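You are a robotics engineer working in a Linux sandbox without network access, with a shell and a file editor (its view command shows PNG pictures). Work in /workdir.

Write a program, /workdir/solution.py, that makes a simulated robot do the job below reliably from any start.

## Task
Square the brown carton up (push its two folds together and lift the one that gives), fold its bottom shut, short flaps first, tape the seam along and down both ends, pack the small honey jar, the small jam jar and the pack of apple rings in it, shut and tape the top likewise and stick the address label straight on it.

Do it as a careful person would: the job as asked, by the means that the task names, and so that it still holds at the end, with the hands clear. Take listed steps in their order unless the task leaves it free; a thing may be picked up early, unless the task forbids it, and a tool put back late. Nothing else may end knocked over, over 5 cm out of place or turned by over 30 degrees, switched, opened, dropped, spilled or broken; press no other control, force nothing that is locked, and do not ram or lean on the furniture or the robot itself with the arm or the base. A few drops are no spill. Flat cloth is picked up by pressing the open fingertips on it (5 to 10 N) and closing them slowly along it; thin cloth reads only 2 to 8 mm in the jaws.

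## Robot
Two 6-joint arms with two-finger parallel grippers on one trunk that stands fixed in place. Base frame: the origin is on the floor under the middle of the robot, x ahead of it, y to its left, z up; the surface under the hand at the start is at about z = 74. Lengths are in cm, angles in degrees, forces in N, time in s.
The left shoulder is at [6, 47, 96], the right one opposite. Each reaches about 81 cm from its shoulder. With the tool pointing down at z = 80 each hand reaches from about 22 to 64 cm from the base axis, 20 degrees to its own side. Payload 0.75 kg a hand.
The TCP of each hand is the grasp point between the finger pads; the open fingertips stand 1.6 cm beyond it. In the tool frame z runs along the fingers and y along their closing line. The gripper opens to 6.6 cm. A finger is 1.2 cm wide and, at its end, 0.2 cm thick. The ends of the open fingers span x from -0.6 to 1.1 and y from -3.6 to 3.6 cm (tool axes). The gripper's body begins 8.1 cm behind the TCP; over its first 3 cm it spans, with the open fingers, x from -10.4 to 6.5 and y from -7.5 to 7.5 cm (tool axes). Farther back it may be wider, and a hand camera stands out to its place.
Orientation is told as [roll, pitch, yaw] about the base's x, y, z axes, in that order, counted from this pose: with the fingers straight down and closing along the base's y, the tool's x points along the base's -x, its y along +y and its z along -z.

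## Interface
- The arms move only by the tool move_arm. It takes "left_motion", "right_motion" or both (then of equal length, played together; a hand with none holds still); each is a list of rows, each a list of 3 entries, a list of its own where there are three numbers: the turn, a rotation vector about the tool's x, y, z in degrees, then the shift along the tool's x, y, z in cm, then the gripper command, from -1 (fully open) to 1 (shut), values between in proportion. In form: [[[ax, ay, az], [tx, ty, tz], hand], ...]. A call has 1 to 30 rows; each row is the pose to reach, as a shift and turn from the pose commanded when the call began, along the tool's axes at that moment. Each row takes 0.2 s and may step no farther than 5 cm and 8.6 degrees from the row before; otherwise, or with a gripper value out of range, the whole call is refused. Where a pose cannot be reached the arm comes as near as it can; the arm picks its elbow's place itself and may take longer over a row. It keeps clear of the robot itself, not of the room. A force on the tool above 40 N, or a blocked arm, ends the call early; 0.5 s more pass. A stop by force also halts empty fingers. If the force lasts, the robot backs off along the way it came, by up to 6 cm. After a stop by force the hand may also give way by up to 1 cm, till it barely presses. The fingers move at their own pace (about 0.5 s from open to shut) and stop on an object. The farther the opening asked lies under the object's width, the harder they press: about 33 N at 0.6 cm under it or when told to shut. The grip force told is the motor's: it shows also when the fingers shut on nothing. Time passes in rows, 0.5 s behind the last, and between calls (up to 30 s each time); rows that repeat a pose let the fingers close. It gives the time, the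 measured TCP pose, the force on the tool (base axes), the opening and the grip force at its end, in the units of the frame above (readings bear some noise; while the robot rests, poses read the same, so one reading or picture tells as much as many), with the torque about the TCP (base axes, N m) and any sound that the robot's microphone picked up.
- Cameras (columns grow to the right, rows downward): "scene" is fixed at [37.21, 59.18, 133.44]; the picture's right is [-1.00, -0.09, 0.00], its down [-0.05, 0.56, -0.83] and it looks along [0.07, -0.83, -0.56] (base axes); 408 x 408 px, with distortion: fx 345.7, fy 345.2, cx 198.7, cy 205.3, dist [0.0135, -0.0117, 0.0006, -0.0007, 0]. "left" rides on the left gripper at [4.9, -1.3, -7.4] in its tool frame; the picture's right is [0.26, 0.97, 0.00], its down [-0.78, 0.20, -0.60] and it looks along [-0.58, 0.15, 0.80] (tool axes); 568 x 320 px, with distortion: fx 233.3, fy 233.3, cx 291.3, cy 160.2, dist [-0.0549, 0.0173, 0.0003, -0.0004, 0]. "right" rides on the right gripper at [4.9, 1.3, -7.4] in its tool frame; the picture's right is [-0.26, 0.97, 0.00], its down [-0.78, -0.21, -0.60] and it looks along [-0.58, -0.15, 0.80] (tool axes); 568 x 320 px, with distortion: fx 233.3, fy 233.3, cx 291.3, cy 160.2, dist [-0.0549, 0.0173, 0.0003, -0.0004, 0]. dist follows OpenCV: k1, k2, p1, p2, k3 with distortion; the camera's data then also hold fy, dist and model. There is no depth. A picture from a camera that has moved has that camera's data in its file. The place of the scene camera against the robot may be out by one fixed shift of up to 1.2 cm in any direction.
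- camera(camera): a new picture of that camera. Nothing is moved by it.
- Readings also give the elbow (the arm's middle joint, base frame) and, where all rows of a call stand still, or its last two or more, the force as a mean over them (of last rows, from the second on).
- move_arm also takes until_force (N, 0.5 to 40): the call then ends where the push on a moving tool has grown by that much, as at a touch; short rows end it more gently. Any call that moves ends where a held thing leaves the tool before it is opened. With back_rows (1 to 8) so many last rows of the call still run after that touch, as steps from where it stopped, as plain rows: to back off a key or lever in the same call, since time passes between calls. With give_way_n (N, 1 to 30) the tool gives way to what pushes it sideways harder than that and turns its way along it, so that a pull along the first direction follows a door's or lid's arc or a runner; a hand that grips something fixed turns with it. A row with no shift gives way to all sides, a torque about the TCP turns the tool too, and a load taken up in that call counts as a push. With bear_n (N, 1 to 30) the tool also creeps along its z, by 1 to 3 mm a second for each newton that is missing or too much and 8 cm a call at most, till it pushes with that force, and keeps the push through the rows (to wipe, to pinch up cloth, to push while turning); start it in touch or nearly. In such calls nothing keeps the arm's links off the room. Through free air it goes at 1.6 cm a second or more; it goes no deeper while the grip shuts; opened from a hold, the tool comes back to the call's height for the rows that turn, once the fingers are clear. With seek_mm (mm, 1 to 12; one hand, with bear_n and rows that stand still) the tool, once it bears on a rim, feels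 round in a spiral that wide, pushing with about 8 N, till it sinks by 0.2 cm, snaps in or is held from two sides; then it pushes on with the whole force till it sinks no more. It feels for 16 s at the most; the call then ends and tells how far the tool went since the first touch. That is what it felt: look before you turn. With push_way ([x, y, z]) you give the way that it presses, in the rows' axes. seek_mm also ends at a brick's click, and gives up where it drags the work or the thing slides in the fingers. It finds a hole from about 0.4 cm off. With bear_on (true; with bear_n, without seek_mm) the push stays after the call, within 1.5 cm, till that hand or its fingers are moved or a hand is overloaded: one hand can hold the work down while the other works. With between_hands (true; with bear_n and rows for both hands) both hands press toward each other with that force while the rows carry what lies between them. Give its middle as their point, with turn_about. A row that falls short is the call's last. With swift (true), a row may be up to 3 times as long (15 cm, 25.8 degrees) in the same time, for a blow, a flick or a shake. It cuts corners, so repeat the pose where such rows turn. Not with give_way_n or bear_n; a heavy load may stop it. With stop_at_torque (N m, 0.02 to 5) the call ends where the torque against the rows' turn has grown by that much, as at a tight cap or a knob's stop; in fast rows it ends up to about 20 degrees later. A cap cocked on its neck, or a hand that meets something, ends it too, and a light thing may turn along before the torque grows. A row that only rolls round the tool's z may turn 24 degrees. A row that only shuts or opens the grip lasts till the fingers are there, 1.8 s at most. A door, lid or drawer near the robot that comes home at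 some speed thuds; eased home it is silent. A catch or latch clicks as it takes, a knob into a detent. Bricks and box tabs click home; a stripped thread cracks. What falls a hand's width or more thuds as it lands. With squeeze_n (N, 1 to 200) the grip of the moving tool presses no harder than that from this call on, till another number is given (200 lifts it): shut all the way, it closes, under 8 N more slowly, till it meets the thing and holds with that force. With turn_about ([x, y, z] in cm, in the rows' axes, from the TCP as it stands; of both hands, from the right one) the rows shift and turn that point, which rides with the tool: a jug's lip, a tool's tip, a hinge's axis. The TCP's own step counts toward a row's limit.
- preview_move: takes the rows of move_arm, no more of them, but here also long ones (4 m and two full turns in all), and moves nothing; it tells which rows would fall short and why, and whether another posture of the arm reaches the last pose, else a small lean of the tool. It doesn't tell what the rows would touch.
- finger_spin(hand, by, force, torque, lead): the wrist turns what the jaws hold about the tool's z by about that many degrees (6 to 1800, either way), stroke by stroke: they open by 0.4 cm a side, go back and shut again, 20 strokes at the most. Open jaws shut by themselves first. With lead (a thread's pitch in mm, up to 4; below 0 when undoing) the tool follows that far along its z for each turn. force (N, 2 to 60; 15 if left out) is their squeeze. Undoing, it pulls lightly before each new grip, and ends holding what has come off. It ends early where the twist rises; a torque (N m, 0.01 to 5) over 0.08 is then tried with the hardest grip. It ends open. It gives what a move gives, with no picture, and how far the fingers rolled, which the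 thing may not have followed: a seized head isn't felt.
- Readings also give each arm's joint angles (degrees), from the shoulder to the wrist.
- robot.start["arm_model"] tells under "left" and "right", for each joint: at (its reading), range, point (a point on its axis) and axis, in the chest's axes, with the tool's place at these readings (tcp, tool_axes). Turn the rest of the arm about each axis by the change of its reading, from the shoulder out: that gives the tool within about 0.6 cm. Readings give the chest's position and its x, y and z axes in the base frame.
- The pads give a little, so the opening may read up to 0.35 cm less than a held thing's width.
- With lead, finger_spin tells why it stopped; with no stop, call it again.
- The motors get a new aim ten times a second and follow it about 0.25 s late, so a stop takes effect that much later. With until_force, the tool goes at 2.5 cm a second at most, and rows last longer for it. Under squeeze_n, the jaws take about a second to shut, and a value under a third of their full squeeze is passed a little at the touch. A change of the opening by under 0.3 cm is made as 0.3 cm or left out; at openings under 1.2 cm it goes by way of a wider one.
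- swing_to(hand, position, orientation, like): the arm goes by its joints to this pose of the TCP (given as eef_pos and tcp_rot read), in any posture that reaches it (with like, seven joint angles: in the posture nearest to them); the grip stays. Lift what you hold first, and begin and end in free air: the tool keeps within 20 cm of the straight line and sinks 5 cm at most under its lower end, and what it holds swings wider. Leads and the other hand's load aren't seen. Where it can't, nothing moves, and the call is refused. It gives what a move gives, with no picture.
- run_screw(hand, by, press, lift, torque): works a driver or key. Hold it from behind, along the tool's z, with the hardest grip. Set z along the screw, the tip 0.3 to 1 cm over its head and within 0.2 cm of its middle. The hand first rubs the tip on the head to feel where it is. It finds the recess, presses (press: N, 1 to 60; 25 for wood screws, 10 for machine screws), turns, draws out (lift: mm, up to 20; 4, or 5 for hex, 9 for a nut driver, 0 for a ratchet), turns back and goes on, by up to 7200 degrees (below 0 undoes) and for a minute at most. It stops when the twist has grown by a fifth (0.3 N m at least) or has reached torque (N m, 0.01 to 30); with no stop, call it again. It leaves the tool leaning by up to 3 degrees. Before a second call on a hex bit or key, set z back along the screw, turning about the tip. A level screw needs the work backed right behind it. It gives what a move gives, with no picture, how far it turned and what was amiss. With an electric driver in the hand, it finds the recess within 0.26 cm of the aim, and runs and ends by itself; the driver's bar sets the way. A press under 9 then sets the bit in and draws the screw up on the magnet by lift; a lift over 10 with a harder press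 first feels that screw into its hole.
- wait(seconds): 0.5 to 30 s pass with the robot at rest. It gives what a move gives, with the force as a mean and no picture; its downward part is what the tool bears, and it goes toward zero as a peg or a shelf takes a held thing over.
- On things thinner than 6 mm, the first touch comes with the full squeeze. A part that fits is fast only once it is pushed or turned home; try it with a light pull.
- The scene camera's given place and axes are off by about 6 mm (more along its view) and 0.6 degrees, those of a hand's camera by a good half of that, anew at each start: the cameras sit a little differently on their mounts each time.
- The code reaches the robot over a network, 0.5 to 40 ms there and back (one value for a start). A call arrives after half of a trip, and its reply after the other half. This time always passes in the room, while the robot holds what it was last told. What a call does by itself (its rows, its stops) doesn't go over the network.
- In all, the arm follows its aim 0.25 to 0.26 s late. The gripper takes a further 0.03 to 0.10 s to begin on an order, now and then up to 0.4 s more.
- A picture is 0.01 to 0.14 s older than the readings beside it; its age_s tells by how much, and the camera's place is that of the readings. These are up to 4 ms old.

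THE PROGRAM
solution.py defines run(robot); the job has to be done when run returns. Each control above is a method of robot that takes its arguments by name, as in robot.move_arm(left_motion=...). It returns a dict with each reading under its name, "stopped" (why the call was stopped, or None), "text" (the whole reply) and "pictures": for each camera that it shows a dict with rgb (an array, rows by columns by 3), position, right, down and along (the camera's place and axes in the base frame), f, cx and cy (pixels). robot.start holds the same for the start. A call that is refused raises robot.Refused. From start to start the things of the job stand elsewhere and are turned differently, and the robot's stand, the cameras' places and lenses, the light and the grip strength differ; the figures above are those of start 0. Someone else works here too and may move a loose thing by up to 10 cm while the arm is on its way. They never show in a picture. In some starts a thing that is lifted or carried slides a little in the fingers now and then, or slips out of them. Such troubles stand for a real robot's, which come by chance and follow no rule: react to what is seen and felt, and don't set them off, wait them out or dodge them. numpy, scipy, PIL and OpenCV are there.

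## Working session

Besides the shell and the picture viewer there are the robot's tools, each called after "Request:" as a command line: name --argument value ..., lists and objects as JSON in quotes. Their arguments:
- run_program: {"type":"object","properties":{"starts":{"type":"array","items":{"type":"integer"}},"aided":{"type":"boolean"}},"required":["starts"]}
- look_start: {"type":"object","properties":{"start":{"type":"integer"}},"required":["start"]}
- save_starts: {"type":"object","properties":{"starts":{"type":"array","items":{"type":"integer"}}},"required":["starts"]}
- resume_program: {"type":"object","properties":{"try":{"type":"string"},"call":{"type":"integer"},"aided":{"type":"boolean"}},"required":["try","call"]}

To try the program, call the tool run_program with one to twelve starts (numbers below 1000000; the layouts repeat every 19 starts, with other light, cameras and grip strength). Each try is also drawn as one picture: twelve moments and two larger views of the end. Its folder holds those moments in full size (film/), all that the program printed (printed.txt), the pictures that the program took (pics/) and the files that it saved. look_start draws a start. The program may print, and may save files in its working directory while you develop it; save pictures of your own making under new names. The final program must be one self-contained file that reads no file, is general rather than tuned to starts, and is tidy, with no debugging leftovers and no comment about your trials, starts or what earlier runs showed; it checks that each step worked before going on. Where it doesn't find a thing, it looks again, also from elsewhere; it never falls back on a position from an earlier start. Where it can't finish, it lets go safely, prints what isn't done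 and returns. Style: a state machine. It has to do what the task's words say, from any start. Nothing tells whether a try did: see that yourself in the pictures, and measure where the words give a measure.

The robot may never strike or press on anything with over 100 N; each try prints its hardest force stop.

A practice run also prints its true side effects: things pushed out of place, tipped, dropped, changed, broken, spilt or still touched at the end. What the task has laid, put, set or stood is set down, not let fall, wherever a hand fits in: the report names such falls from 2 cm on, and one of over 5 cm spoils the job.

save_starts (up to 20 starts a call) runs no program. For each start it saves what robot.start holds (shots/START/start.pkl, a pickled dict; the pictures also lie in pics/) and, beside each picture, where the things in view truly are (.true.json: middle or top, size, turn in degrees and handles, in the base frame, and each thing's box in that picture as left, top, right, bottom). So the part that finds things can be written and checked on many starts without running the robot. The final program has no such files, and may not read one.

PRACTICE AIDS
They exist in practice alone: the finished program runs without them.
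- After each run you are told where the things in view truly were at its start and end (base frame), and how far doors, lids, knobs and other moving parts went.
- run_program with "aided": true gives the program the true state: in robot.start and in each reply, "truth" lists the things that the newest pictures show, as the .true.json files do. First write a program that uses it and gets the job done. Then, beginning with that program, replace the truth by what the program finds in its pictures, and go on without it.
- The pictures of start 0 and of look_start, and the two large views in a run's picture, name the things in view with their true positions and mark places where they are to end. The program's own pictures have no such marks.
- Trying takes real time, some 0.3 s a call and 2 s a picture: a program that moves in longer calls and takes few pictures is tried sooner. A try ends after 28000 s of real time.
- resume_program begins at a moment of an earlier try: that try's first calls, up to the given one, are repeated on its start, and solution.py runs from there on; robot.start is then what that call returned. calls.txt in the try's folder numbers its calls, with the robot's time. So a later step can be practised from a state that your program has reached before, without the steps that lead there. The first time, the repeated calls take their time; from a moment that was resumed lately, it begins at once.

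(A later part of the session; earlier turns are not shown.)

```bash
cd /workdir && cat dev/harness.py dev/build.py dev/brief.py dev/ed.py dev/calls.py
```

```text
import pickle,sys,time,copy,traceback,warnings; warnings.simplefilter('ignore')
sys.path.insert(0,'/workdir/dev')
import lib as L
cv2.setNumThreads(1)
_print=print; _full=open('full.txt','w')
def say(*a): _print(*a,file=_full,flush=True)
def print(*a,**k):
    e=sys.exc_info()
    if e[0]: say('   at',[(x.name,x.lineno) for x in traceback.extract_tb(e[2])][1:6],'' if issubclass(e[0],Trouble) else 'BUG %r'%e[1])
    say('>>',*a)
    if 'quiet' not in OPTIONS: _print(str(a[0])[:100])
np.set_printoptions(precision=1,suppress=True,linewidth=170)
class Proxy:
    def __init__(s,robot,n=0):
        s.r=robot; s.start=robot.start; s.Refused=robot.Refused; s.n=n; s.log=[]; s.truth=robot.start.get('truth',[]); s.seen={}; s.fresh={}; s.last=robot.start; s.state=''; s.heard=''
    def __getattr__(s,name):
        def f(**k):
            s.n+=1
            try: r=getattr(s.r,name)(**k)
            except s.Refused as e: say('  !!',s.n,name,'refused',str(e)[:150]); raise
            if 'clock' in r: s.last=r
            if 'truth' in r:
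                s.truth=r['truth']
                if name=='camera':
                    for t in s.truth:
                        o=s.seen.get(t['name'])
                        if o and 'centre' in t and not t['name'].endswith(('flap','wall')) and np.linalg.norm(np.subtract(o['centre'],t['centre']))>1.5: say('     moved',s.n,t['name'],f0(o['centre']),f0(t['centre']),f0(t.get('size',[])),t.get('yaw'))
                    s.seen.update({t['name']:t for t in s.truth}); s.fresh.update({t['name']:t for t in s.truth})
            if name in('move_arm','swing_to'): s.fresh={}
            fr=sys._getframe(1); who=[]
            while fr:
                if isinstance(fr.f_locals.get('self'),Job) and fr.f_code.co_name not in('step','g'): who.append('%s:%d'%(fr.f_code.co_name,fr.f_lineno))
                fr=fr.f_back
            e=dict(kind='pic' if name=='camera' else name,n=s.n,t=time.time(),reply={a:b for a,b in r.items() if a not in('text','pictures')},last={a:b for a,b in s.last.items() if a not in('text','pictures','truth')},who=who,state=s.state,cam=k.get('camera'))
            if name!='camera': e['reply'].pop('truth',0)
            else:
                d=r['pictures'][k['camera']]; e['file']='p%03d_%s_%s.png'%(s.n,k['camera'],s.state); cv2.imwrite(e['file'],d['rgb'][...,::-1]); e['reply']['pictures']={k['camera']:{a:b for a,b in d.items() if a!='rgb'}}
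            e['goal']={h:a.goal for h,a in s.job.arms.items()}; e['load']={h:a.load for h,a in s.job.arms.items()}
            if len(s.log): s.log[-1].update(goal=e['goal'],load=e['load'],tool={h:a.tool for h,a in s.job.arms.items()})
            s.log.append(e)
            x=[l for l in r.get('text','').split('\n') if l.startswith(('stopped','heard')) or 'out of reach' in l]
            s.heard+=''.join(w.strip()[0] for l in x if l.startswith('heard') for w in l[6:].split(',') if w.strip() in('rip','snap'))+('.' if s.state=='tape' and name=='move_arm' else '')
            x=[l for l in x if not re.fullmatch(r'heard: (rip|snap|, )*',l) and not('left the tool' in l and s.state=='turn_over')]
            if x: say('  !!',s.n,who[-1] if who else '',re.sub(r' \(the readings.*|the force on the tool passed its limit|stopped in ','',' | '.join(x))[:130])
            return r
        return f
def snapshot(job):
    return dict(job={k:v for k,v in vars(job).items() if k not in('rig','arms','eyes','pictures','visits','good')},visits=dict(job.visits),good=job.good and job.good.name,holds={h:tuple(v) for h,v in job.holds.items()},
        arms={h:vars(a) for h,a in job.arms.items()},eyes={k:v for k,v in vars(job.eyes).items() if k not in('rig','arms')},seen=job.rig.robot.seen)
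exec(open('/workdir/dev/report.py').read())
def run(robot):
    snap=pickle.load(open(OPTIONS['resume'],'rb')) if 'resume' in OPTIONS else None
    px=Proxy(robot,snap['n'] if snap else 0); state='survey'
    if snap: px.start=snap['start']; px.seen=snap['seen']
    job=px.job=Job(px); hook_job(job,px); t0=time.time()
    if snap: restore(job,snap); state=OPTIONS.get('goto',snap['state']); px.last=snap['last']
    else: pickle.dump(px.start,open('start.pkl','wb'))
    def dump():
        d=snapshot(job); d['job'].pop('holds'); pickle.dump(dict(d,n=px.n,state=state,start=dict(px.start,pictures={k:dict(v,rgb=None) for k,v in px.start['pictures'].items()}),last={a:b for a,b in px.last.items() if a!='pictures'}),open('snap_%04d_%s.pkl'%(px.n,state),'wb'))
        pickle.dump(px.log,open('log.pkl','wb'))
    try:
        if 'exp' in OPTIONS:
            exec(open('/workdir/'+OPTIONS['exp']).read(),globals()); px.state='exp'; state=experiment(job,px) or 'done'
        while state not in('done',OPTIONS.get('stop')):
            if time.time()-t0>60*float(OPTIONS.get('minutes',75)): print('OUT OF TIME'); break
            dump(); px.state=state; new=job.step(state)
            try: report(job,px,state,new,time.time()-t0)
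            except Exception: traceback.print_exc(file=_full)
            state=new
    except Exception as e: print('CRASH',px.n,state,repr(e)[:90])
    finally: dump()
"""build.py [--final] [stop=STATE] [resume=RUN:STATE[:k]] [key=value ...]"""
import sys,glob,pickle,re
def source():
    s=''.join(open(f).read().rstrip('\n')+'\n\n\n' for f in sorted(glob.glob('/workdir/dev/src/*.py'))).rstrip('\n')+'\n'
    return s.replace('\n\n\n    ','\n\n    ')
if __name__=='__main__':
    s=source()
    if '--final' not in sys.argv:
        o=dict(a.split('=',1) for a in sys.argv[1:])
        if 'resume' in o:
            r=o['resume'].split(':'); f=sorted(glob.glob('/workdir/runs/%s/snap_*_%s.pkl'%(r[0],r[1])))[int(r[2]) if len(r)>2 else 0]
            o['resume']=f; print('resume',r[0],'call',int(f.split('snap_')[1].split('_')[0]))
        s+='\n\nOPTIONS=%r\n'%o+open('/workdir/dev/harness.py').read()
    open('/workdir/solution.py','w').write(s); compile(s,'solution.py','exec')
"""brief.py RUN [starts]: condensed full.txt"""
import sys,glob,re
run=sys.argv[1]; want=sys.argv[2].split(',') if len(sys.argv)>2 and sys.argv[2]!='all' else None; N=int(sys.argv[3]) if len(sys.argv)>3 else 999
for d in sorted(glob.glob('/workdir/runs/%s_start*'%run),key=lambda d:int(d.split('start')[1])):
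    st=d.split('start')[1]
    if want and st not in want: continue
    out=[]; seen=set()
    try: lines=open(d+'/full.txt').read().splitlines()
    except OSError: lines=open(d+'/printed.txt').read().splitlines()
    for l in lines:
        l=l.strip()
        if l.startswith('at ['):
            if 'BUG' not in l: l='@'+'/'.join('%s:%s'%x for x in re.findall(r"'(\w+)', (\d+)",l)[:2])
        if l.startswith('moved') and ('inside top' in l or 'brown carton' in l): continue
        m=re.match(r'(\d+) (\d+m) (\w+)>(\w+)(.*)',l)
        if m:
            n,t,a,b,rest=m.groups()
            if a=='assess': l='%s%s'%(n,rest.replace(' true',''))
            elif rest: l='%s %s%s'%(n,a,rest)
            else: l=a
            if a in('recover','choose_good') and b!='recover' and not rest: continue
        if l.startswith('>>'):
            if l[:60] in seen: l='>>same'
            seen.add(l[:60]); l=l[:110]
        out.append(l)
    print('==',st,'(L%d)'%(int(st)%19),t if lines and m else '',' | '.join(out[:N]))
def sub(f,a,b):
    import glob
    p=glob.glob('/workdir/dev/src/'+f+'*')[0]; s=open(p).read(); assert s.count(a)==1,(f,a[:60],s.count(a)); open(p,'w').write(s.replace(a,b))
def method(f,name,new):
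    """replace a method/function by name"""
    import glob,re
    p=glob.glob('/workdir/dev/src/'+f+'*')[0]; s=open(p).read()
    m=re.search(r'^( *)def %s\(.*?(?=\n\n+(?:\1(?:def |@|# -)|[A-Za-z#@])|\Z)'%name,s,re.S|re.M); assert m,name
    open(p,'w').write(s[:m.start()]+new.strip('\n')+s[m.end():])
"""calls.py RUN_startS a b [hands]: per call: goal tip, miss, force, load"""
exec(open('/workdir/dev/vlib.py').read()); exec(open('/workdir/dev/report.py').read())
lg=Log(sys.argv[1]); job=lg.job; a,b=int(sys.argv[2]),int(sys.argv[3]); hands=[h for h in HANDS if h[0] in (sys.argv[4] if len(sys.argv)>4 else 'lr')]
for i,e in enumerate(lg.log):
    if a<=e['n']<=b and e['kind']!='pic':
        s='%d %s %s'%(e['n'],e['kind'][:4],e['who'][0] if e['who'] else '')
        nx=e if 'tool' in e else lg.log[min(i+1,len(lg.log)-1)]
        for h in hands:
            job.arms[h].read(e['last']); M=job.arms[h].tool; G=nx['goal'][h]; t=apply(M,(0,0,TIP))
            s+=' | %s %s miss%s F%s ff%s g%.1f'%(h[0],f1(t),f1(t-apply(G,(0,0,TIP))),f0(e['last'][h+'_force']),f0(nx['load'][h][:3]),e['last'][h+'_finger_gap'])
        print(s)
```

```bash
cd /workdir && cat dev/vlib.py dev/dry2.py dev/dryall.sh; ls runs | tail -20; ls runs/066_start1 | head -50; df -h /workdir | tail -1
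```

```text
import sys,glob,pickle,json,os,time,warnings; warnings.simplefilter('ignore')
sys.path.insert(0,'/workdir/dev')
import build as _b; _s=_b.source(); open('/tmp/src.py','w').write(_s); exec(compile(_s,'/tmp/src.py','exec'))
np.set_printoptions(precision=2,suppress=True,linewidth=170)
import lib as L
def loadlog(r): return pickle.load(open(glob.glob('/workdir/runs/%s*/log.pkl'%r)[0],'rb'))
def alltruth(log):
    d={}
    for e in log:
        for t in e['reply'].get('truth',[]): d[t['name']]=t
    return d
class TB:
    def __init__(s,tr): s.truth=list(tr.values()) if isinstance(tr,dict) else tr
def draw(p,parts,places,s=2,reach=3):
    im=cv2.resize(np.clip(255*(p.rgb[...,::-1]/255)**.8,0,255).astype('uint8'),None,fx=s,fy=s,interpolation=cv2.INTER_CUBIC)
    e=find_edges(p,parts,places,reach)
    for t,n,o,c,v in zip(e['target'],e['normals'],e['offset'],e['clarity'],e['open_view']):
        q=(t-n*o+.5)*s-.5; cv2.circle(im,(int(round(q[0])),int(round(q[1]))),1,(0,255,0) if c>.3 and abs(o)<2 else (0,0,255) if v else (255,128,0),-1)
    return im
def sheet(ims,c,name='a'):
    H=max(i.shape[0] for i in ims); W=max(i.shape[1] for i in ims)
    ims=[np.pad(i,((0,H-i.shape[0]),(0,W-i.shape[1]),(0,0))) for i in ims]; ims+=[ims[0]*0]*(-len(ims)%c)
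    cv2.imwrite('/workdir/view/%s.png'%name,np.vstack([np.hstack(ims[i:i+c]) for i in range(0,len(ims),c)]))
PAL=dict(dark=(60,60,60),card=(40,90,150),orange=(0,140,255),red=(0,0,255),yellow=(0,255,255),green=(0,200,0),blue=(255,80,0),cream=(170,255,200),pale=(255,255,255),slate=(110,110,110))
def classes(p):
    im=np.full(p.rgb.shape,(128,0,128),float)
    for n in('pale','slate','dark','card','cream','orange','red','yellow','green','blue'):
        a=p.maps[n][...,None]; im=im*(1-a)+a*np.array(PAL[n])
    return im.astype('uint8')
class Replay:
    """feeds logged pictures (old Bot logs) through Eyes"""
    def __init__(s,st):
        s.start=pickle.load(open('/workdir/shots/%d/start.pkl'%st,'rb')); s.arms={h:Arm(h,s.start) for h in HANDS}; s.robot=s; s.eyes=Eyes(s)
    def camera(s,camera): return s.e['reply']
    def wait(s,t): pass
    def pic(s,e):
        s.e=e
        for a in s.arms.values(): a.read(e['last'])
        return s.eyes.take(e['cam'])
TRUE={'tape gun':'red tape gun','honey jar':'small honey jar','jam jar':'small jam jar','pack of apple rings':'pack of apple rings','board':'farm goods board','label feeder':'address label'}
def true_place(th,tr):
    t=tr.get(TRUE[th.name])
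    return None if t is None else vec(*t['centre'][:2],t['yaw'],74 if th is FEEDER else t['foot_top_z'][0])
def load053(st):
    log=loadlog('053_start%d'%st); tr=alltruth(log); B,th=L.box_truth(TB(tr)); true=vec(B[0,3],B[1,3],heading(B[:3,0]))
    R=Replay(st); P=[R.pic(e) for i,e in enumerate(log) if e['kind']=='pic' and (e.get('tag')=='all' or log[i-1]['kind']=='wait')]
    y,sup=R.eyes.calibrate(CARTON,lying_carton,true,P)
    return R,P,tr,y,true
def snaps(run,state): return [pickle.load(open(f,'rb')) for f in sorted(glob.glob('/workdir/runs/%s*/snap_*_%s.pkl'%(run,state)))]
class Log:
    """Log('054_start0'): job as at the given snapshot, and the logged pictures through its eyes"""
    Refused=KeyError
    def __init__(s,run,state='*',k=-1):
        s.log=loadlog(run+'/' if False else run) if '/' in run else pickle.load(open('/workdir/runs/%s/log.pkl'%run,'rb'))
        f=sorted(glob.glob('/workdir/runs/%s/snap_*_%s.pkl'%(run,state)))[k]; s.snap=snap=pickle.load(open(f,'rb')); s.start=snap['start']
        s.dir='/workdir/runs/%s/'%run; s.job=job=Job(s); restore(job,snap); job.rig.wait=lambda t:None
        s.tr=snap['seen']
    def camera(s,camera):
        r=s.e['reply']
        return dict(r,pictures={camera:dict(r['pictures'][camera],rgb=cv2.imread(s.dir+s.e['file'])[...,::-1])}) if 'file' in s.e else r
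    def pic(s,e):
        if not isinstance(e,dict): e=[x for x in s.log if x['n']==e][0]
        s.e=e
        for a in s.job.arms.values(): a.read(e['last'])
        p=s.job.eyes.take(e['cam']); p.n=e['n']; p.truth=e['reply'].get('truth'); p.who=e['who']; return p
    def pics(s,state=None,a=0,b=99999): return [s.pic(e) for e in s.log if e['kind']=='pic' and (state is None or e['state']==state) and a<=e['n']<=b]
exec(open('/workdir/dev/report.py').read())
"""dry2.py LAYOUTS [stop=STATE] [v=1]: kinematic dry run with perfect perception; prints least room/margins per state"""
exec(open('/workdir/dev/vlib.py').read())
import traceback
LAY=pickle.load(open('/workdir/dev/layouts.pkl','rb')); O=dict(a.split('=') for a in sys.argv[2:])
ST0=pickle.load(open('/workdir/shots/0/start.pkl','rb'))
Arm.STIFFNESS=Arm.STIFFNESS*1e6
class Fake:
    class Refused(Exception): pass
    def __init__(s):
        s.start=ST0; s.st={k:v for k,v in ST0.items() if k!='pictures'}; s.k={h:Arm(h,ST0) for h in HANDS}; s.q={h:a.q for h,a in s.k.items()}; s.cmd={h:a.told for h,a in s.k.items()}; s.n=0; s.reset(); s.job=None
    def reset(s): s.worst={}
    def note(s,k,v):
        if v<s.worst.get(k,(99,))[0]:
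            fr=sys._getframe(1); w=''
            while fr:
                if fr.f_code.co_name==s.state: w=fr.f_lineno
                fr=fr.f_back
            s.worst[k]=v,w
    def rep(s): s.n+=1; return dict(s.st,text='',stopped=None)
    def put(s,h,q):
        a=s.k[h]; s.q[h]=q; M=a.forward(q); s.st[h+'_eef_pos']=M[:3,3]; s.st[h+'_tcp_rot']=Rotation.from_matrix(M[:3,:3]@DOWN).as_euler('xyz',degrees=True); s.st[h+'_joint angles']=np.insert(q*a.signs,2,0)
        s.note('lim'+h[0],a.margin(q)); s.note('q5'+h[0],abs(q[4]))
        if s.job.places: s.note('room'+h[0],clearance(a.body(q,s.job.arms[h].jaws),s.job.solids(s.without())))
        o=HANDS[h=='left']; P,Q=a.body(q)[::2],s.k[o].body(s.q[o])[::2]; s.note('hands',np.linalg.norm(P[:,None]-Q,axis=2).min())
    def without(s): return {'take_gun':[GUN],'tape':[GUN],'return_gun':[GUN],'hand_over':GOODS,'put_in':GOODS,'take_label':[FEEDER]}.get(s.state,())
    def move_arm(s,left_motion=None,right_motion=None,**k):
        ms={h:m for h,m in(('left',left_motion),('right',right_motion)) if m}; C=dict(s.cmd)
        for i in range(len(next(iter(ms.values())))):
            for h,m in ms.items():
                s.cmd[h]=M=C[h]@pose(m[i][1],from_rotvec(m[i][0])); q=s.k[h].solve(M,s.q[h])
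                if q[2]<14: s.note('unreach'+h[0],-1); continue
                s.note('jump'+h[0],40-abs(q-s.q[h]).max()); s.put(h,q-Arm.SAG); s.st[h+'_finger_gap']=3.3*(1-m[i][2])
        return s.rep()
    def swing_to(s,hand,position,orientation,like):
        s.cmd[hand]=M=pose(position,Rotation.from_euler('xyz',orientation,degrees=True).as_matrix()@DOWN); q0=s.q[hand]; q=s.k[hand].solve(M,np.delete(like,2)*s.k[hand].signs)
        for x in np.linspace(q0,q,6)[1:]:
            w=s.worst.get('q5'+hand[0]); s.put(hand,x); s.worst.pop('q5'+hand[0],0)
            if w: s.worst['q5'+hand[0]]=w
        return s.rep()
    def wait(s,seconds): return s.rep()
class Dry(Job):
    def look(s): return []
    def find_carton(s): s.carton=np.array(s.carton,float); s.before=s.carton.copy()
    def tape_seen(s): return np.ones(14)
    def see_label(s): return np.eye(4)
    def check_label(s): return 'done'
    def step(s,state): s.visits[state]+=1; assert s.visits[state]<60; return getattr(s,state)()
    def close_look(s,thing,hand): return np.eye(4)
    def check_grip(s,*a): pass
    def miss(s,hand): return np.zeros(3)
    def find_things(s,*a): pass
    def see_gun(s): pass
    def shot(s): pass
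exec(open('/workdir/dev/dryhooks.py').read())
_reach=Arm.reach
def reach(s,M,near):
    q=_reach(s,M,near); f.note('eas'+s.hand[0],-distance(s.forward(q),M)[1]); return q
Arm.reach=reach
for st in (range(19) if sys.argv[1]=='all' else map(int,sys.argv[1].split(','))):
    f=Fake(); job=f.job=Dry(f); f.state='park'; job.choose_perches(Picture('scene',ST0['pictures']['scene'])); job.park(*HANDS)
    job.places={k:np.array(v) for k,v in LAY[st]['places'].items()}; job.carton=np.r_[LAY[st]['flat'],2]; job.gun_home=job.places[GUN.name]; job.eyes.take=lambda eye:None; state='assess'; t0=time.time(); out=[]
    if 'goto' in O: state=O['goto']; prepare(job,state)
    try:
        while state not in('done',O.get('stop')):
            f.state=state; f.reset(); t1=time.time(); new=job.step(state)
            bad=['%s %.1f@%s'%(k,*v) for k,v in f.worst.items() if v[0]<{'eas':-4,'lim':-1,'q5':10,'roo':-0.1,'han':.8,'jum':15,'unr':0}[k[:3] if k[:2]!='q5' else 'q5']]
            info=describe(job,state,new)
            if bad or info or 'v' in O: out.append('%s%s%s%s'%(state,info,' [%s]'%', '.join(bad) if bad else '',' %.0fs'%(time.time()-t1) if time.time()-t1>8 else ''))
            state=new
    except Exception as e: out.append('FAIL %s %r %s'%(state,e,[x.lineno for x in traceback.extract_tb(e.__traceback__)][2:]))
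    print(st,' | '.join(out),'n=%d'%f.n,flush=True)
cd /workdir; python3 dev/dry2.py 0,1,2,3,4,5,6,7,8,9 "$@" > /tmp/o1 & python3 dev/dry2.py 10,11,12,13,14,15,16,17,18 "$@" > /tmp/o2; wait; cat /tmp/o1 /tmp/o2 | sed -e 's/\. \+/ /g' -e 's/\[ \+/[/g' -e 's/\.\]/]/g'
059_start0
060_start0
061_start0
062_start0
063_start0
064_start0
065_start0
065_start18
066_start1
066_start10
066_start11
066_start13
066_start15
066_start16
066_start17
066_start2
066_start4
066_start6
066_start7
066_start9
calls.txt
film
film.png
full.txt
log.pkl
p001_scene_survey.png
p005_scene_survey.png
p007_left_survey.png
p009_right_survey.png
p012_left_survey.png
p015_left_survey.png
p018_left_survey.png
p021_left_survey.png
p024_left_survey.png
p027_left_survey.png
p030_left_survey.png
p033_left_survey.png
p039_right_survey.png
p042_right_survey.png
p046_right_survey.png
p050_right_survey.png
p055_right_survey.png
p058_right_survey.png
p062_right_survey.png
p066_right_survey.png
p069_scene_survey.png
p070_scene_take_stock.png
p074_right_take_stock.png
p077_right_take_stock.png
p081_right_take_stock.png
p085_right_take_stock.png
p087_scene_take_stock.png
p091_left_take_stock.png
p095_left_take_stock.png
p099_left_take_stock.png
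p103_left_take_stock.png
p106_scene_assess.png
p108_left_assess.png
p110_right_assess.png
p119_scene_assess.png
p121_left_assess.png
p123_right_assess.png
p132_scene_assess.png
p134_left_assess.png
p136_right_assess.png
p155_scene_assess.png
p157_left_assess.png
p159_right_assess.png
p181_scene_assess.png
p183_left_assess.png
/dev/vda        252G  3.6G   78G   5% /
```

```bash
cd /workdir && python3 dev/brief.py 066 all 26 | cut -c1-1500; cat dev/report.py
```

```text
== 1 (L1) 10m 69 survey off(-0.3 0.3 0.2) | 105 take_stock ERR tape(0.5 0.2 1.2) | 110(46.3 -20.0 -112.1 2.0) | align | 123(42.0 -19.7 -56.2 2.0) | align | 136(42.3 -18.6 -48.8 2.0) | align | !! 146 square:1486 row 11 (left hand):  at 42 N | @square:1486/move:410 | >> square: stopped in row 11 (left hand): the force on the tool passed its limit at 42 N (the readings are fro | square | !! 148 recover:1353 heard: thud | 159(44.1 -21.7 -49.4 19.7) | align | square | moved 181 small honey jar (35 4 78) (32 12 78) (5 5 7) -158.0 | moved 181 small jam jar (33 12 78) (29 19 78) (5 5 7) -158.0 | moved 181 pack of apple rings (32 19 78) (26 26 78) (8 4 7) -158.0 | moved 181 farm goods board (33 12 74) (29 19 74) (10 20 1) -158.0 | 185(35.1 -9.0 -55.5 28.2) | align | !! 190 square:1476 left hand out of reach, approached as far as the arm can: row 4 (row 4: the arm would meet the robot's body; short by 2.0 cm and 0 | @square:1476/move:410 | >> square: left hand out of reach, approached as far as the arm can: row 4 (row 4: the arm would meet the robo | square
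== 2 (L2) 7m 76 survey off(-0.2 0.2 0.2) | take_stock | 137(42.2 -31.6 -132.0 90.0) ERR(4.2 4.6 14.8 -88.3) | align | 148(42.3 -24.4 -59.2 2.0) | align | 159(42.4 -24.4 -48.9 2.0) | align | !! 173 square:1493 row 28 (right hand):  at 42 N | @square:1493/go:383 | >> square: stopped in row 28 (right hand): the force on the tool passed its limit at 42 N (the readings are fr | square | 185(42.7 -24.4 -50.3 85.6) | !! 187 swing_to refused it found no way there; nothing moved | @stand_up:1529/travel:1097 | >> stand_up: swing_to was refused: it found no way there; nothing moved | stand_up | 193(42.7 -24.4 -50.3 85.6) | !! 195 swing_to refused it found no way there; nothing moved | @stand_up:1529/travel:1097 | >>same | stand_up | 201(42.7 -24.4 -50.3 85.6) | !! 203 swing_to refused it found no way there; nothing moved | @stand_up:1529/travel:1097 | >>same
== 4 (L4) 8m 70 survey off(-0.1 -0.1 0.1) | take_stock | 111(47.0 -12.7 -80.2 2.0) | align | moved 119 red tape gun (42 -38 77) (41 -52 77) (31 12 6) 14.0 | 123(43.6 -27.1 -72.4 2.0) | align | !! 126 square:1476 row 5 (right hand):  at 50 N | @square:1476/move:410 | >> square: stopped in row 5 (right hand): the force on the tool passed its limit at 50 N (the readings are fro | square | 137(43.6 -26.7 -71.5 2.0) | align | 148(42.1 -27.3 -71.5 2.0) | align | !! 151 square:1476 row 5 (right hand):  at 49 N | @square:1476/move:410 | >>same | square | 162(42.1 -27.0 -71.5 2.0) | align | !! 165 square:1476 row 5 (right hand):  at 49 N | @square:1476/move:410 | >>same | square | 176(42.1 -26.7 -71.6 2.0)
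== 6 (L6) 20m 68 survey off(-0.6 0.0 -0.5) | 103 take_stock ERR tape(0.5 0.2 0.8) | 108(43.7 -15.9 -98.2 2.0) | align | 120(51.2 -14.2 -72.1 2.0) | align | square | 143(55.8 -24.8 -71.9 88.1) | stand_up | 164(38.7 -16.4 -50.4)(98 0 0 0 0) | fold_short | 180(38.1 -15.9 -52.4)(93 -2 57 0 0) | fold_short | 196(38.6 -16.4 -53.0)(93 -2 57 0 57) | fold_far_long | 218(39.2 -17.6 -54.6)(91 48 87 0 86) | fold_near_long | 232(39.8 -17.3 -54.3)(90 47 86 47 86) | 239 press_shut true(40.0 -17.2 -54.3)(90 90 90 90 90) | !! 246 take_gun:1628 row 27 (right hand): the held thing left the tool; the commanded pose is now the measured one | @take_gun:1628/go:383 | >> take_gun: stopped in row 27 (right hand): the held thing left the tool; the commanded pose is now the measu | take_gun | 251 | moved 252 red tape gun (44 -44 77) (37 -32 77) (31 12 6) -34.0 | @take_stock:1406/find_things:1248
== 7 (L7) 8m 72 survey off(0.4 -0.1 0.1) | 110 take_stock ERR jam(-7.5 1.1 0.0) | 115(53.5 -22.3 -69.5 2.0) | align | 126(46.7 -18.5 -70.9 2.0) | align | !! 133 square:1481 row 10 (left hand):  at 40 N | @square:1481/move:410 | >> square: stopped in row 10 (left hand): the force on the tool passed its limit at 40 N (the readings are fro | square | 145(46.7 -18.7 -71.0 2.0) | align | !! 152 square:1481 row 11 (left hand):  at 40 N | @square:1481/move:410 | >> square: stopped in row 11 (left hand): the force on the tool passed its limit at 40 N (the readings are fro | square | 164(46.8 -18.9 -71.1 2.0) | align | !! 171 square:1481 row 12 (left hand):  at 40 N | @square:1481/move:410 | >> square: stopped in row 12 (left hand): the force on the tool passed its limit at 40 N (the readings are fro | square | 183(46.9 -19.1 -71.3 2.0) | align | square | 207(50.8 -29.0 -71.1 87.6)
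== 9 (L9) 14m 68 survey off(0.2 -0.2 0.1) | take_stock | 109(43.3 -28.6 -102.6 2.0) | align | 120(41.8 -25.3 -49.2 2.0) | align | !! 134 square:1493 row 26 (right hand):  at 41 N | @square:1493/go:383 | >> square: stopped in row 26 (right hand): the force on the tool passed its limit at 41 N (the readings are fr | square | 147(44.4 -28.3 -49.3 84.3) | stand_up | 167(38.2 -15.4 -50.3)(110 -0 0 0 0) | fold_short | 184(34.4 -11.4 -51.5)(102 -2 22 0 0) | turn_round | 201(38.7 -17.0 -49.7)(102 -2 22 -0 -0) | fold_short | 217(35.2 -11.8 -47.7)(97 -1 22 -0 -0) | turn_round | 234(38.7 -16.6 -50.1)(98 -1 22 0 -0) | fold_short | 250(34.6 -12.0 -47.8)(97 -1 22 0 -0) | turn_round | 267(38.8 -17.0 -50.1)(97 -1 22 -0 -0) | fold_short
== 10 (L10) 15m 69 survey off(-0.1 -0.1 -0.2) | moved 85 apple (24 -83 73) (25 -92 74) (8 8 7) -99.0 | take_stock | 111(51.0 -11.4 -93.8 2.0) | align | 122(51.2 -9.2 -77.9 2.0) | align | 134(49.5 -11.0 -72.6 2.0) | align | square | 157(54.0 -25.1 -73.5 89.9) | stand_up | 178(38.5 -16.2 -50.6)(98 0 2 0 0) | fold_short | 194(35.1 -11.8 -50.3)(95 -2 28 0 -0) | turn_round | 211(39.2 -17.1 -50.4)(95 -1 28 0 -0) | fold_short | 227(35.8 -12.9 -48.3)(96 -2 28 0 -0) | turn_round | 244(39.0 -17.0 -50.0)(96 -1 28 -0 -0) | fold_short | 260(35.7 -12.8 -48.5)(96 -2 28 -0 -0) | turn_round | 277(39.2 -17.1 -49.8)(96 -1 28 0 -0) | fold_short
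== 11 (L11) 9m 71 survey off(0.3 0.1 0.0) | take_stock | 114(49.4 -7.5 -98.5 2.0) | align | 127(43.6 -8.1 -101.2 2.0) | align | !! 138 square:1492 row 10 (left hand): the arm was blocked (hand on something outside); the commanded pose is now the measured one | @square:1492/go:383 | >> square: stopped in row 10 (left hand): the arm was blocked (hand on something outside); the commanded pose  | square | 150(42.7 -13.9 -95.3 34.5) | align | square | 172(42.9 -13.5 -94.8 84.6) | !! 176 swing_to refused it found no way there; nothing moved | @stand_up:1529/travel:1097 | >> stand_up: swing_to was refused: it found no way there; nothing moved | stand_up | 185(42.9 -13.5 -94.8 84.6) | !! 189 swing_to refused it found no way there; nothing moved | @stand_up:1529/travel:1097 | >>same | stand_up | 198(42.9 -13.5 -94.8 84.6) | !! 202 swing_to refused it found no way there; nothing moved | @stand_up:1529/travel:1097
== 13 (L13) 7m 75 survey off(-0.4 0.0 -0.3) | take_stock | 114(42.3 -14.7 -107.2 2.0) | align | square | 138(41.0 -21.7 -105.4 86.4) | !! 142 swing_to refused it found no way there; nothing moved | @stand_up:1529/travel:1097 | >> stand_up: swing_to was refused: it found no way there; nothing moved | stand_up | 151(41.0 -21.7 -105.4 86.4) | !! 155 swing_to refused it found no way there; nothing moved | @stand_up:1529/travel:1097 | >>same | stand_up | 164(41.0 -21.7 -105.4 86.4) | !! 168 swing_to refused it found no way there; nothing moved | @stand_up:1529/travel:1097 | >>same | stand_up | 177(41.0 -21.7 -105.4 86.4) | !! 181 swing_to refused it found no way there; nothing moved | @stand_up:1529/travel:1097 | >>same | stand_up | 190(41.0 -21.7 -105.4 86.4)
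== 15 (L15) 10m 70 survey off(0.2 0.1 0.2) | take_stock | 114(42.0 -14.5 -77.8 2.0) | align | 127(42.3 -16.9 -50.1 2.0) | align | !! 136 square:1486 row 3 (left hand):  at 40 N | @square:1486/move:410 | >> square: stopped in row 3 (left hand): the force on the tool passed its limit at 40 N (the readings are from | square | 149(42.4 -17.0 -49.9 2.0) | align | !! 158 square:1486 row 3 (left hand):  at 40 N | @square:1486/move:410 | >>same | square | 171(42.6 -17.1 -49.8 2.0) | align | !! 180 square:1486 row 3 (left hand):  at 40 N | @square:1486/move:410 | >>same | square | 193(42.8 -17.4 -49.8 2.0) | align | !! 201 square:1481 row 9 (left hand):  at 40 N | @square:1481/move:410
== 16 (L16) 12m 72 survey off(-0.2 0.5 0.3) | take_stock | 113(45.3 -23.6 -90.6 2.0) | align | 124(42.1 -25.1 -68.7 2.0) | align | 135(42.2 -24.1 -48.5 2.0) | align | !! 146 square:1486 row 16 (left hand):  at 40 N | @square:1486/move:410 | >> square: stopped in row 16 (left hand): the force on the tool passed its limit at 40 N (the readings are fro | square | 158(45.9 -22.7 -64.2 14.3) | align | square | moved 178 small honey jar (36 13 78) (36 18 78) (5 5 7) -17.0 | moved 178 small jam jar (35 6 78) (35 10 78) (5 5 7) -6.0 | moved 178 pack of apple rings (33 -1 78) (35 -2 77) (8 4 7) -6.0 | moved 178 farm goods board (35 6 74) (35 12 74) (10 20 1) -7.0 | 182(45.7 -20.7 -65.6 4.8) | align | moved 189 pack of apple rings (35 -2 77) (34 -3 76) (8 4 7) -24.0 | 193(42.0 -24.5 -48.4 3.8) | align | !! 203 square:1486 row 14 (left hand):  at 46 N | @square:1486/move:410
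== 17 (L17) 22m 69 survey off(-0.2 0.0 -0.0) | take_stock | 111(50.4 -27.7 -84.7 2.0) | align | 122(43.6 -22.7 -52.7 2.0) | align | !! 133 square:1486 row 14 (left hand):  at 40 N | @square:1486/move:410 | >> square: stopped in row 14 (left hand): the force on the tool passed its limit at 40 N (the readings are fro | square | 145(42.9 -25.4 -53.1 15.6) | align | square | 171(41.3 -23.1 -53.4 83.5) | stand_up | 190(37.9 -15.1 -50.3)(110 -0 -1 1 0) | fold_short | 206(37.5 -14.4 -59.3)(93 -2 58 1 0) | turn_round | 221(39.3 -17.1 -49.8)(94 -1 58 0 0) | fold_short | 236(39.8 -17.3 -49.3)(93 -1 58 0 61) | fold_far_long | 256(40.6 -18.4 -49.6)(92 48 88 0 85) | fold_near_long | 272(40.8 -18.1 -49.6)(91 48 87 49 87)
TRUE={'tape gun':'red tape gun','honey jar':'small honey jar','jam jar':'small jam jar','pack of apple rings':'pack of apple rings','board':'farm goods board','label feeder':'address label'}
def tb(tr): return L.box_truth(type('T',(),dict(truth=list(tr.values()) if isinstance(tr,dict) else tr)))
def f1(v): return '('+' '.join('%.1f'%x for x in v)+')'
def f0(v): return '('+' '.join('%.0f'%x for x in v)+')'
def true_box(job,tr):
    """true carton in my frame: B, corner, flaps dict"""
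    tr=list(tr.values()) if isinstance(tr,dict) else tr
    B,th=tb(tr)
    if B is None: return None,th,{}
    return job.dev_T@B,th,{t['name'][13:-5]:t['now'] for t in tr if t['name'].endswith('flap')}
def true_standing(job,tr,yaw):
    B,th,fl=true_box(job,tr)
    if B is None: return None
    up=B[2,1]>0; u=B[:3,0]*np.sign(cos(heading(B[:3,0])-yaw)); w=np.cross(Z,u); side='top' if up else 'bottom'
    names=[{(2,1):'back',(2,-1):'front',(0,1):'right',(0,-1):'left'}[(int(abs(d@B[:3,:3]).argmax()),int(np.sign((d@B[:3,:3])[abs(d@B[:3,:3]).argmax()])))] for d in(w,u,-w,-u)]
    return np.r_[B[:2,3],heading(u),B[2,3]+4.8,th if up else 180-th,[fl.get(n+' '+side,np.nan) for n in names]],np.degrees(np.arccos(min(abs(B[2,1]),1)))
def restore(job,snap):
    vars(job).update(snap['job']); vars(job.eyes).update(snap['eyes'])
    if 'visits' in snap: job.visits.update(snap['visits']); job.good=next((t for t in GOODS if t.name==snap['good']),None); job.holds={h:Hold(*v) for h,v in snap['holds'].items()}
    else: job.carton=job.before=job.flat if job.box is None else job.box
    for h,a in job.arms.items(): vars(a).update(snap['arms'][h])
def box_line(job,tr):
    if job.lying:
        B,th,_=true_box(job,tr)
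        if B is None: return ''
        c=B[:3,3]-B[:3,0]*(7*cos(th)-7); t=vec(c[0],c[1],heading(B[:3,0]),th); e=job.carton-t
        return ' true%s%s'%(f1(t),' ERR%s'%f1(e) if np.any(abs(e)>(.5,.5,1.5,3)) else '')
    t=true_standing(job,tr,job.carton[2])
    if t is None: return ''
    t,tilt=t; e=job.carton-t
    return ' true%s%s%s%s'%(f1(t[:3]),f0(t[4:]),' TILT%.0f'%tilt if tilt>3 else '',' ERR%s%s'%(f1(e[:4]),f0(e[4:])) if np.any(abs(e)>(.5,.5,1.5,.6,3,12,12,12,12)) else '')
def thing_err(job,n,t):
    p=job.places[n]; return vec(*(p[:2]-apply(job.dev_T,t['centre'])[:2]),0 if 'jar' in n else wrap(p[2]-t['yaw']-heading(job.dev_T[:,0]),180))
def report(job,px,state,new,t):
    s='%d %.0fm %s>%s'%(px.n,t/60,state,new)
    if px.seen and job.carton is not None:
        if state=='survey':
            B,_=tb(px.seen); job.dev_T=planar(*job.carton[:3])@inverse(planar(B[0,3],B[1,3],heading(B[:3,0]))); s+=' off%s'%f1(job.carton[:3]-(B[0,3],B[1,3],heading(B[:3,0])))
        if state=='take_stock':
            for n in job.places:
                if TRUE[n] in px.seen:
                    e=thing_err(job,n,px.seen[TRUE[n]])
                    if abs(e*(1,1,.2)).max()>.5: s+=' ERR %s%s'%(n.split()[0],f1(e))
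        if state=='check_label' and 'address label' in px.fresh:
            t=px.fresh['address label']; s+=' label%s yaw%.1f'%(f1(apply(inverse(job.frame@LABEL_SPOT)@job.dev_T,t['centre'])),wrap(t['yaw']+heading(job.dev_T[:,0])-job.carton[2]+90,180))
    if state=='tape': s+=' '+px.heard; px.heard=''
    if state in('check_tape','check_label') and job.pictures:
        cv2.imwrite('tape_%d.png'%px.n,np.hstack([unrolled(p,job.frame,9) for p in job.pictures]))
        if state=='check_tape': s+=' '+f0(100*job.tape_seen())
    say(s+''.join(px.notes)); px.notes.clear()
def hook_job(job,px):
    """prints the error of each carton measurement"""
    px.notes=[]; f=type(job).find_carton
    def g(self,*a,**k):
        try: return f(self,*a,**k)
        finally:
            if px.seen and hasattr(job,'dev_T'):
                try: px.notes.append(box_line(job,px.fresh))
                except Exception as e: px.notes.append(repr(e))
    type(job).find_carton=g
def unrolled(p,F,k=12):
    s,w=np.meshgrid(np.arange(-20,20,1/k),np.arange(8,-8,-1/k)); u=np.clip(s,-10.35,10.35); z=.35-(abs(s)-abs(u))
    px,seen=p.project(apply(F,np.stack([u,w,z],-1))); im=p.sample(p.rgb,px)[...,::-1]*seen[...,None]
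    eye=apply(inverse(F),p.pose[:3,3]); im[(s>10.35)&(eye[0]<12)|(s<-10.35)&(eye[0]>-12)]=0
    im=np.clip(255*(im/255)**.8,0,255).astype('uint8')
    for c in range(10):
        for sg in(1,-1): x=int((sg*(10.35+c)+20)*k); im[:(14 if c%5==0 else 6),x]=255
    im[8*k,::8]=255
    return im
def gun_err(job,px):
    t=px.seen['red tape gun']; M=job.arms['right'].tool; G=M@job.gun_held
    return 'centre%s handle%s'%(f1(apply(inverse(G)@job.dev_T,t['centre'])),f1(apply(inverse(G)@job.dev_T,t['handles'][0])))
```

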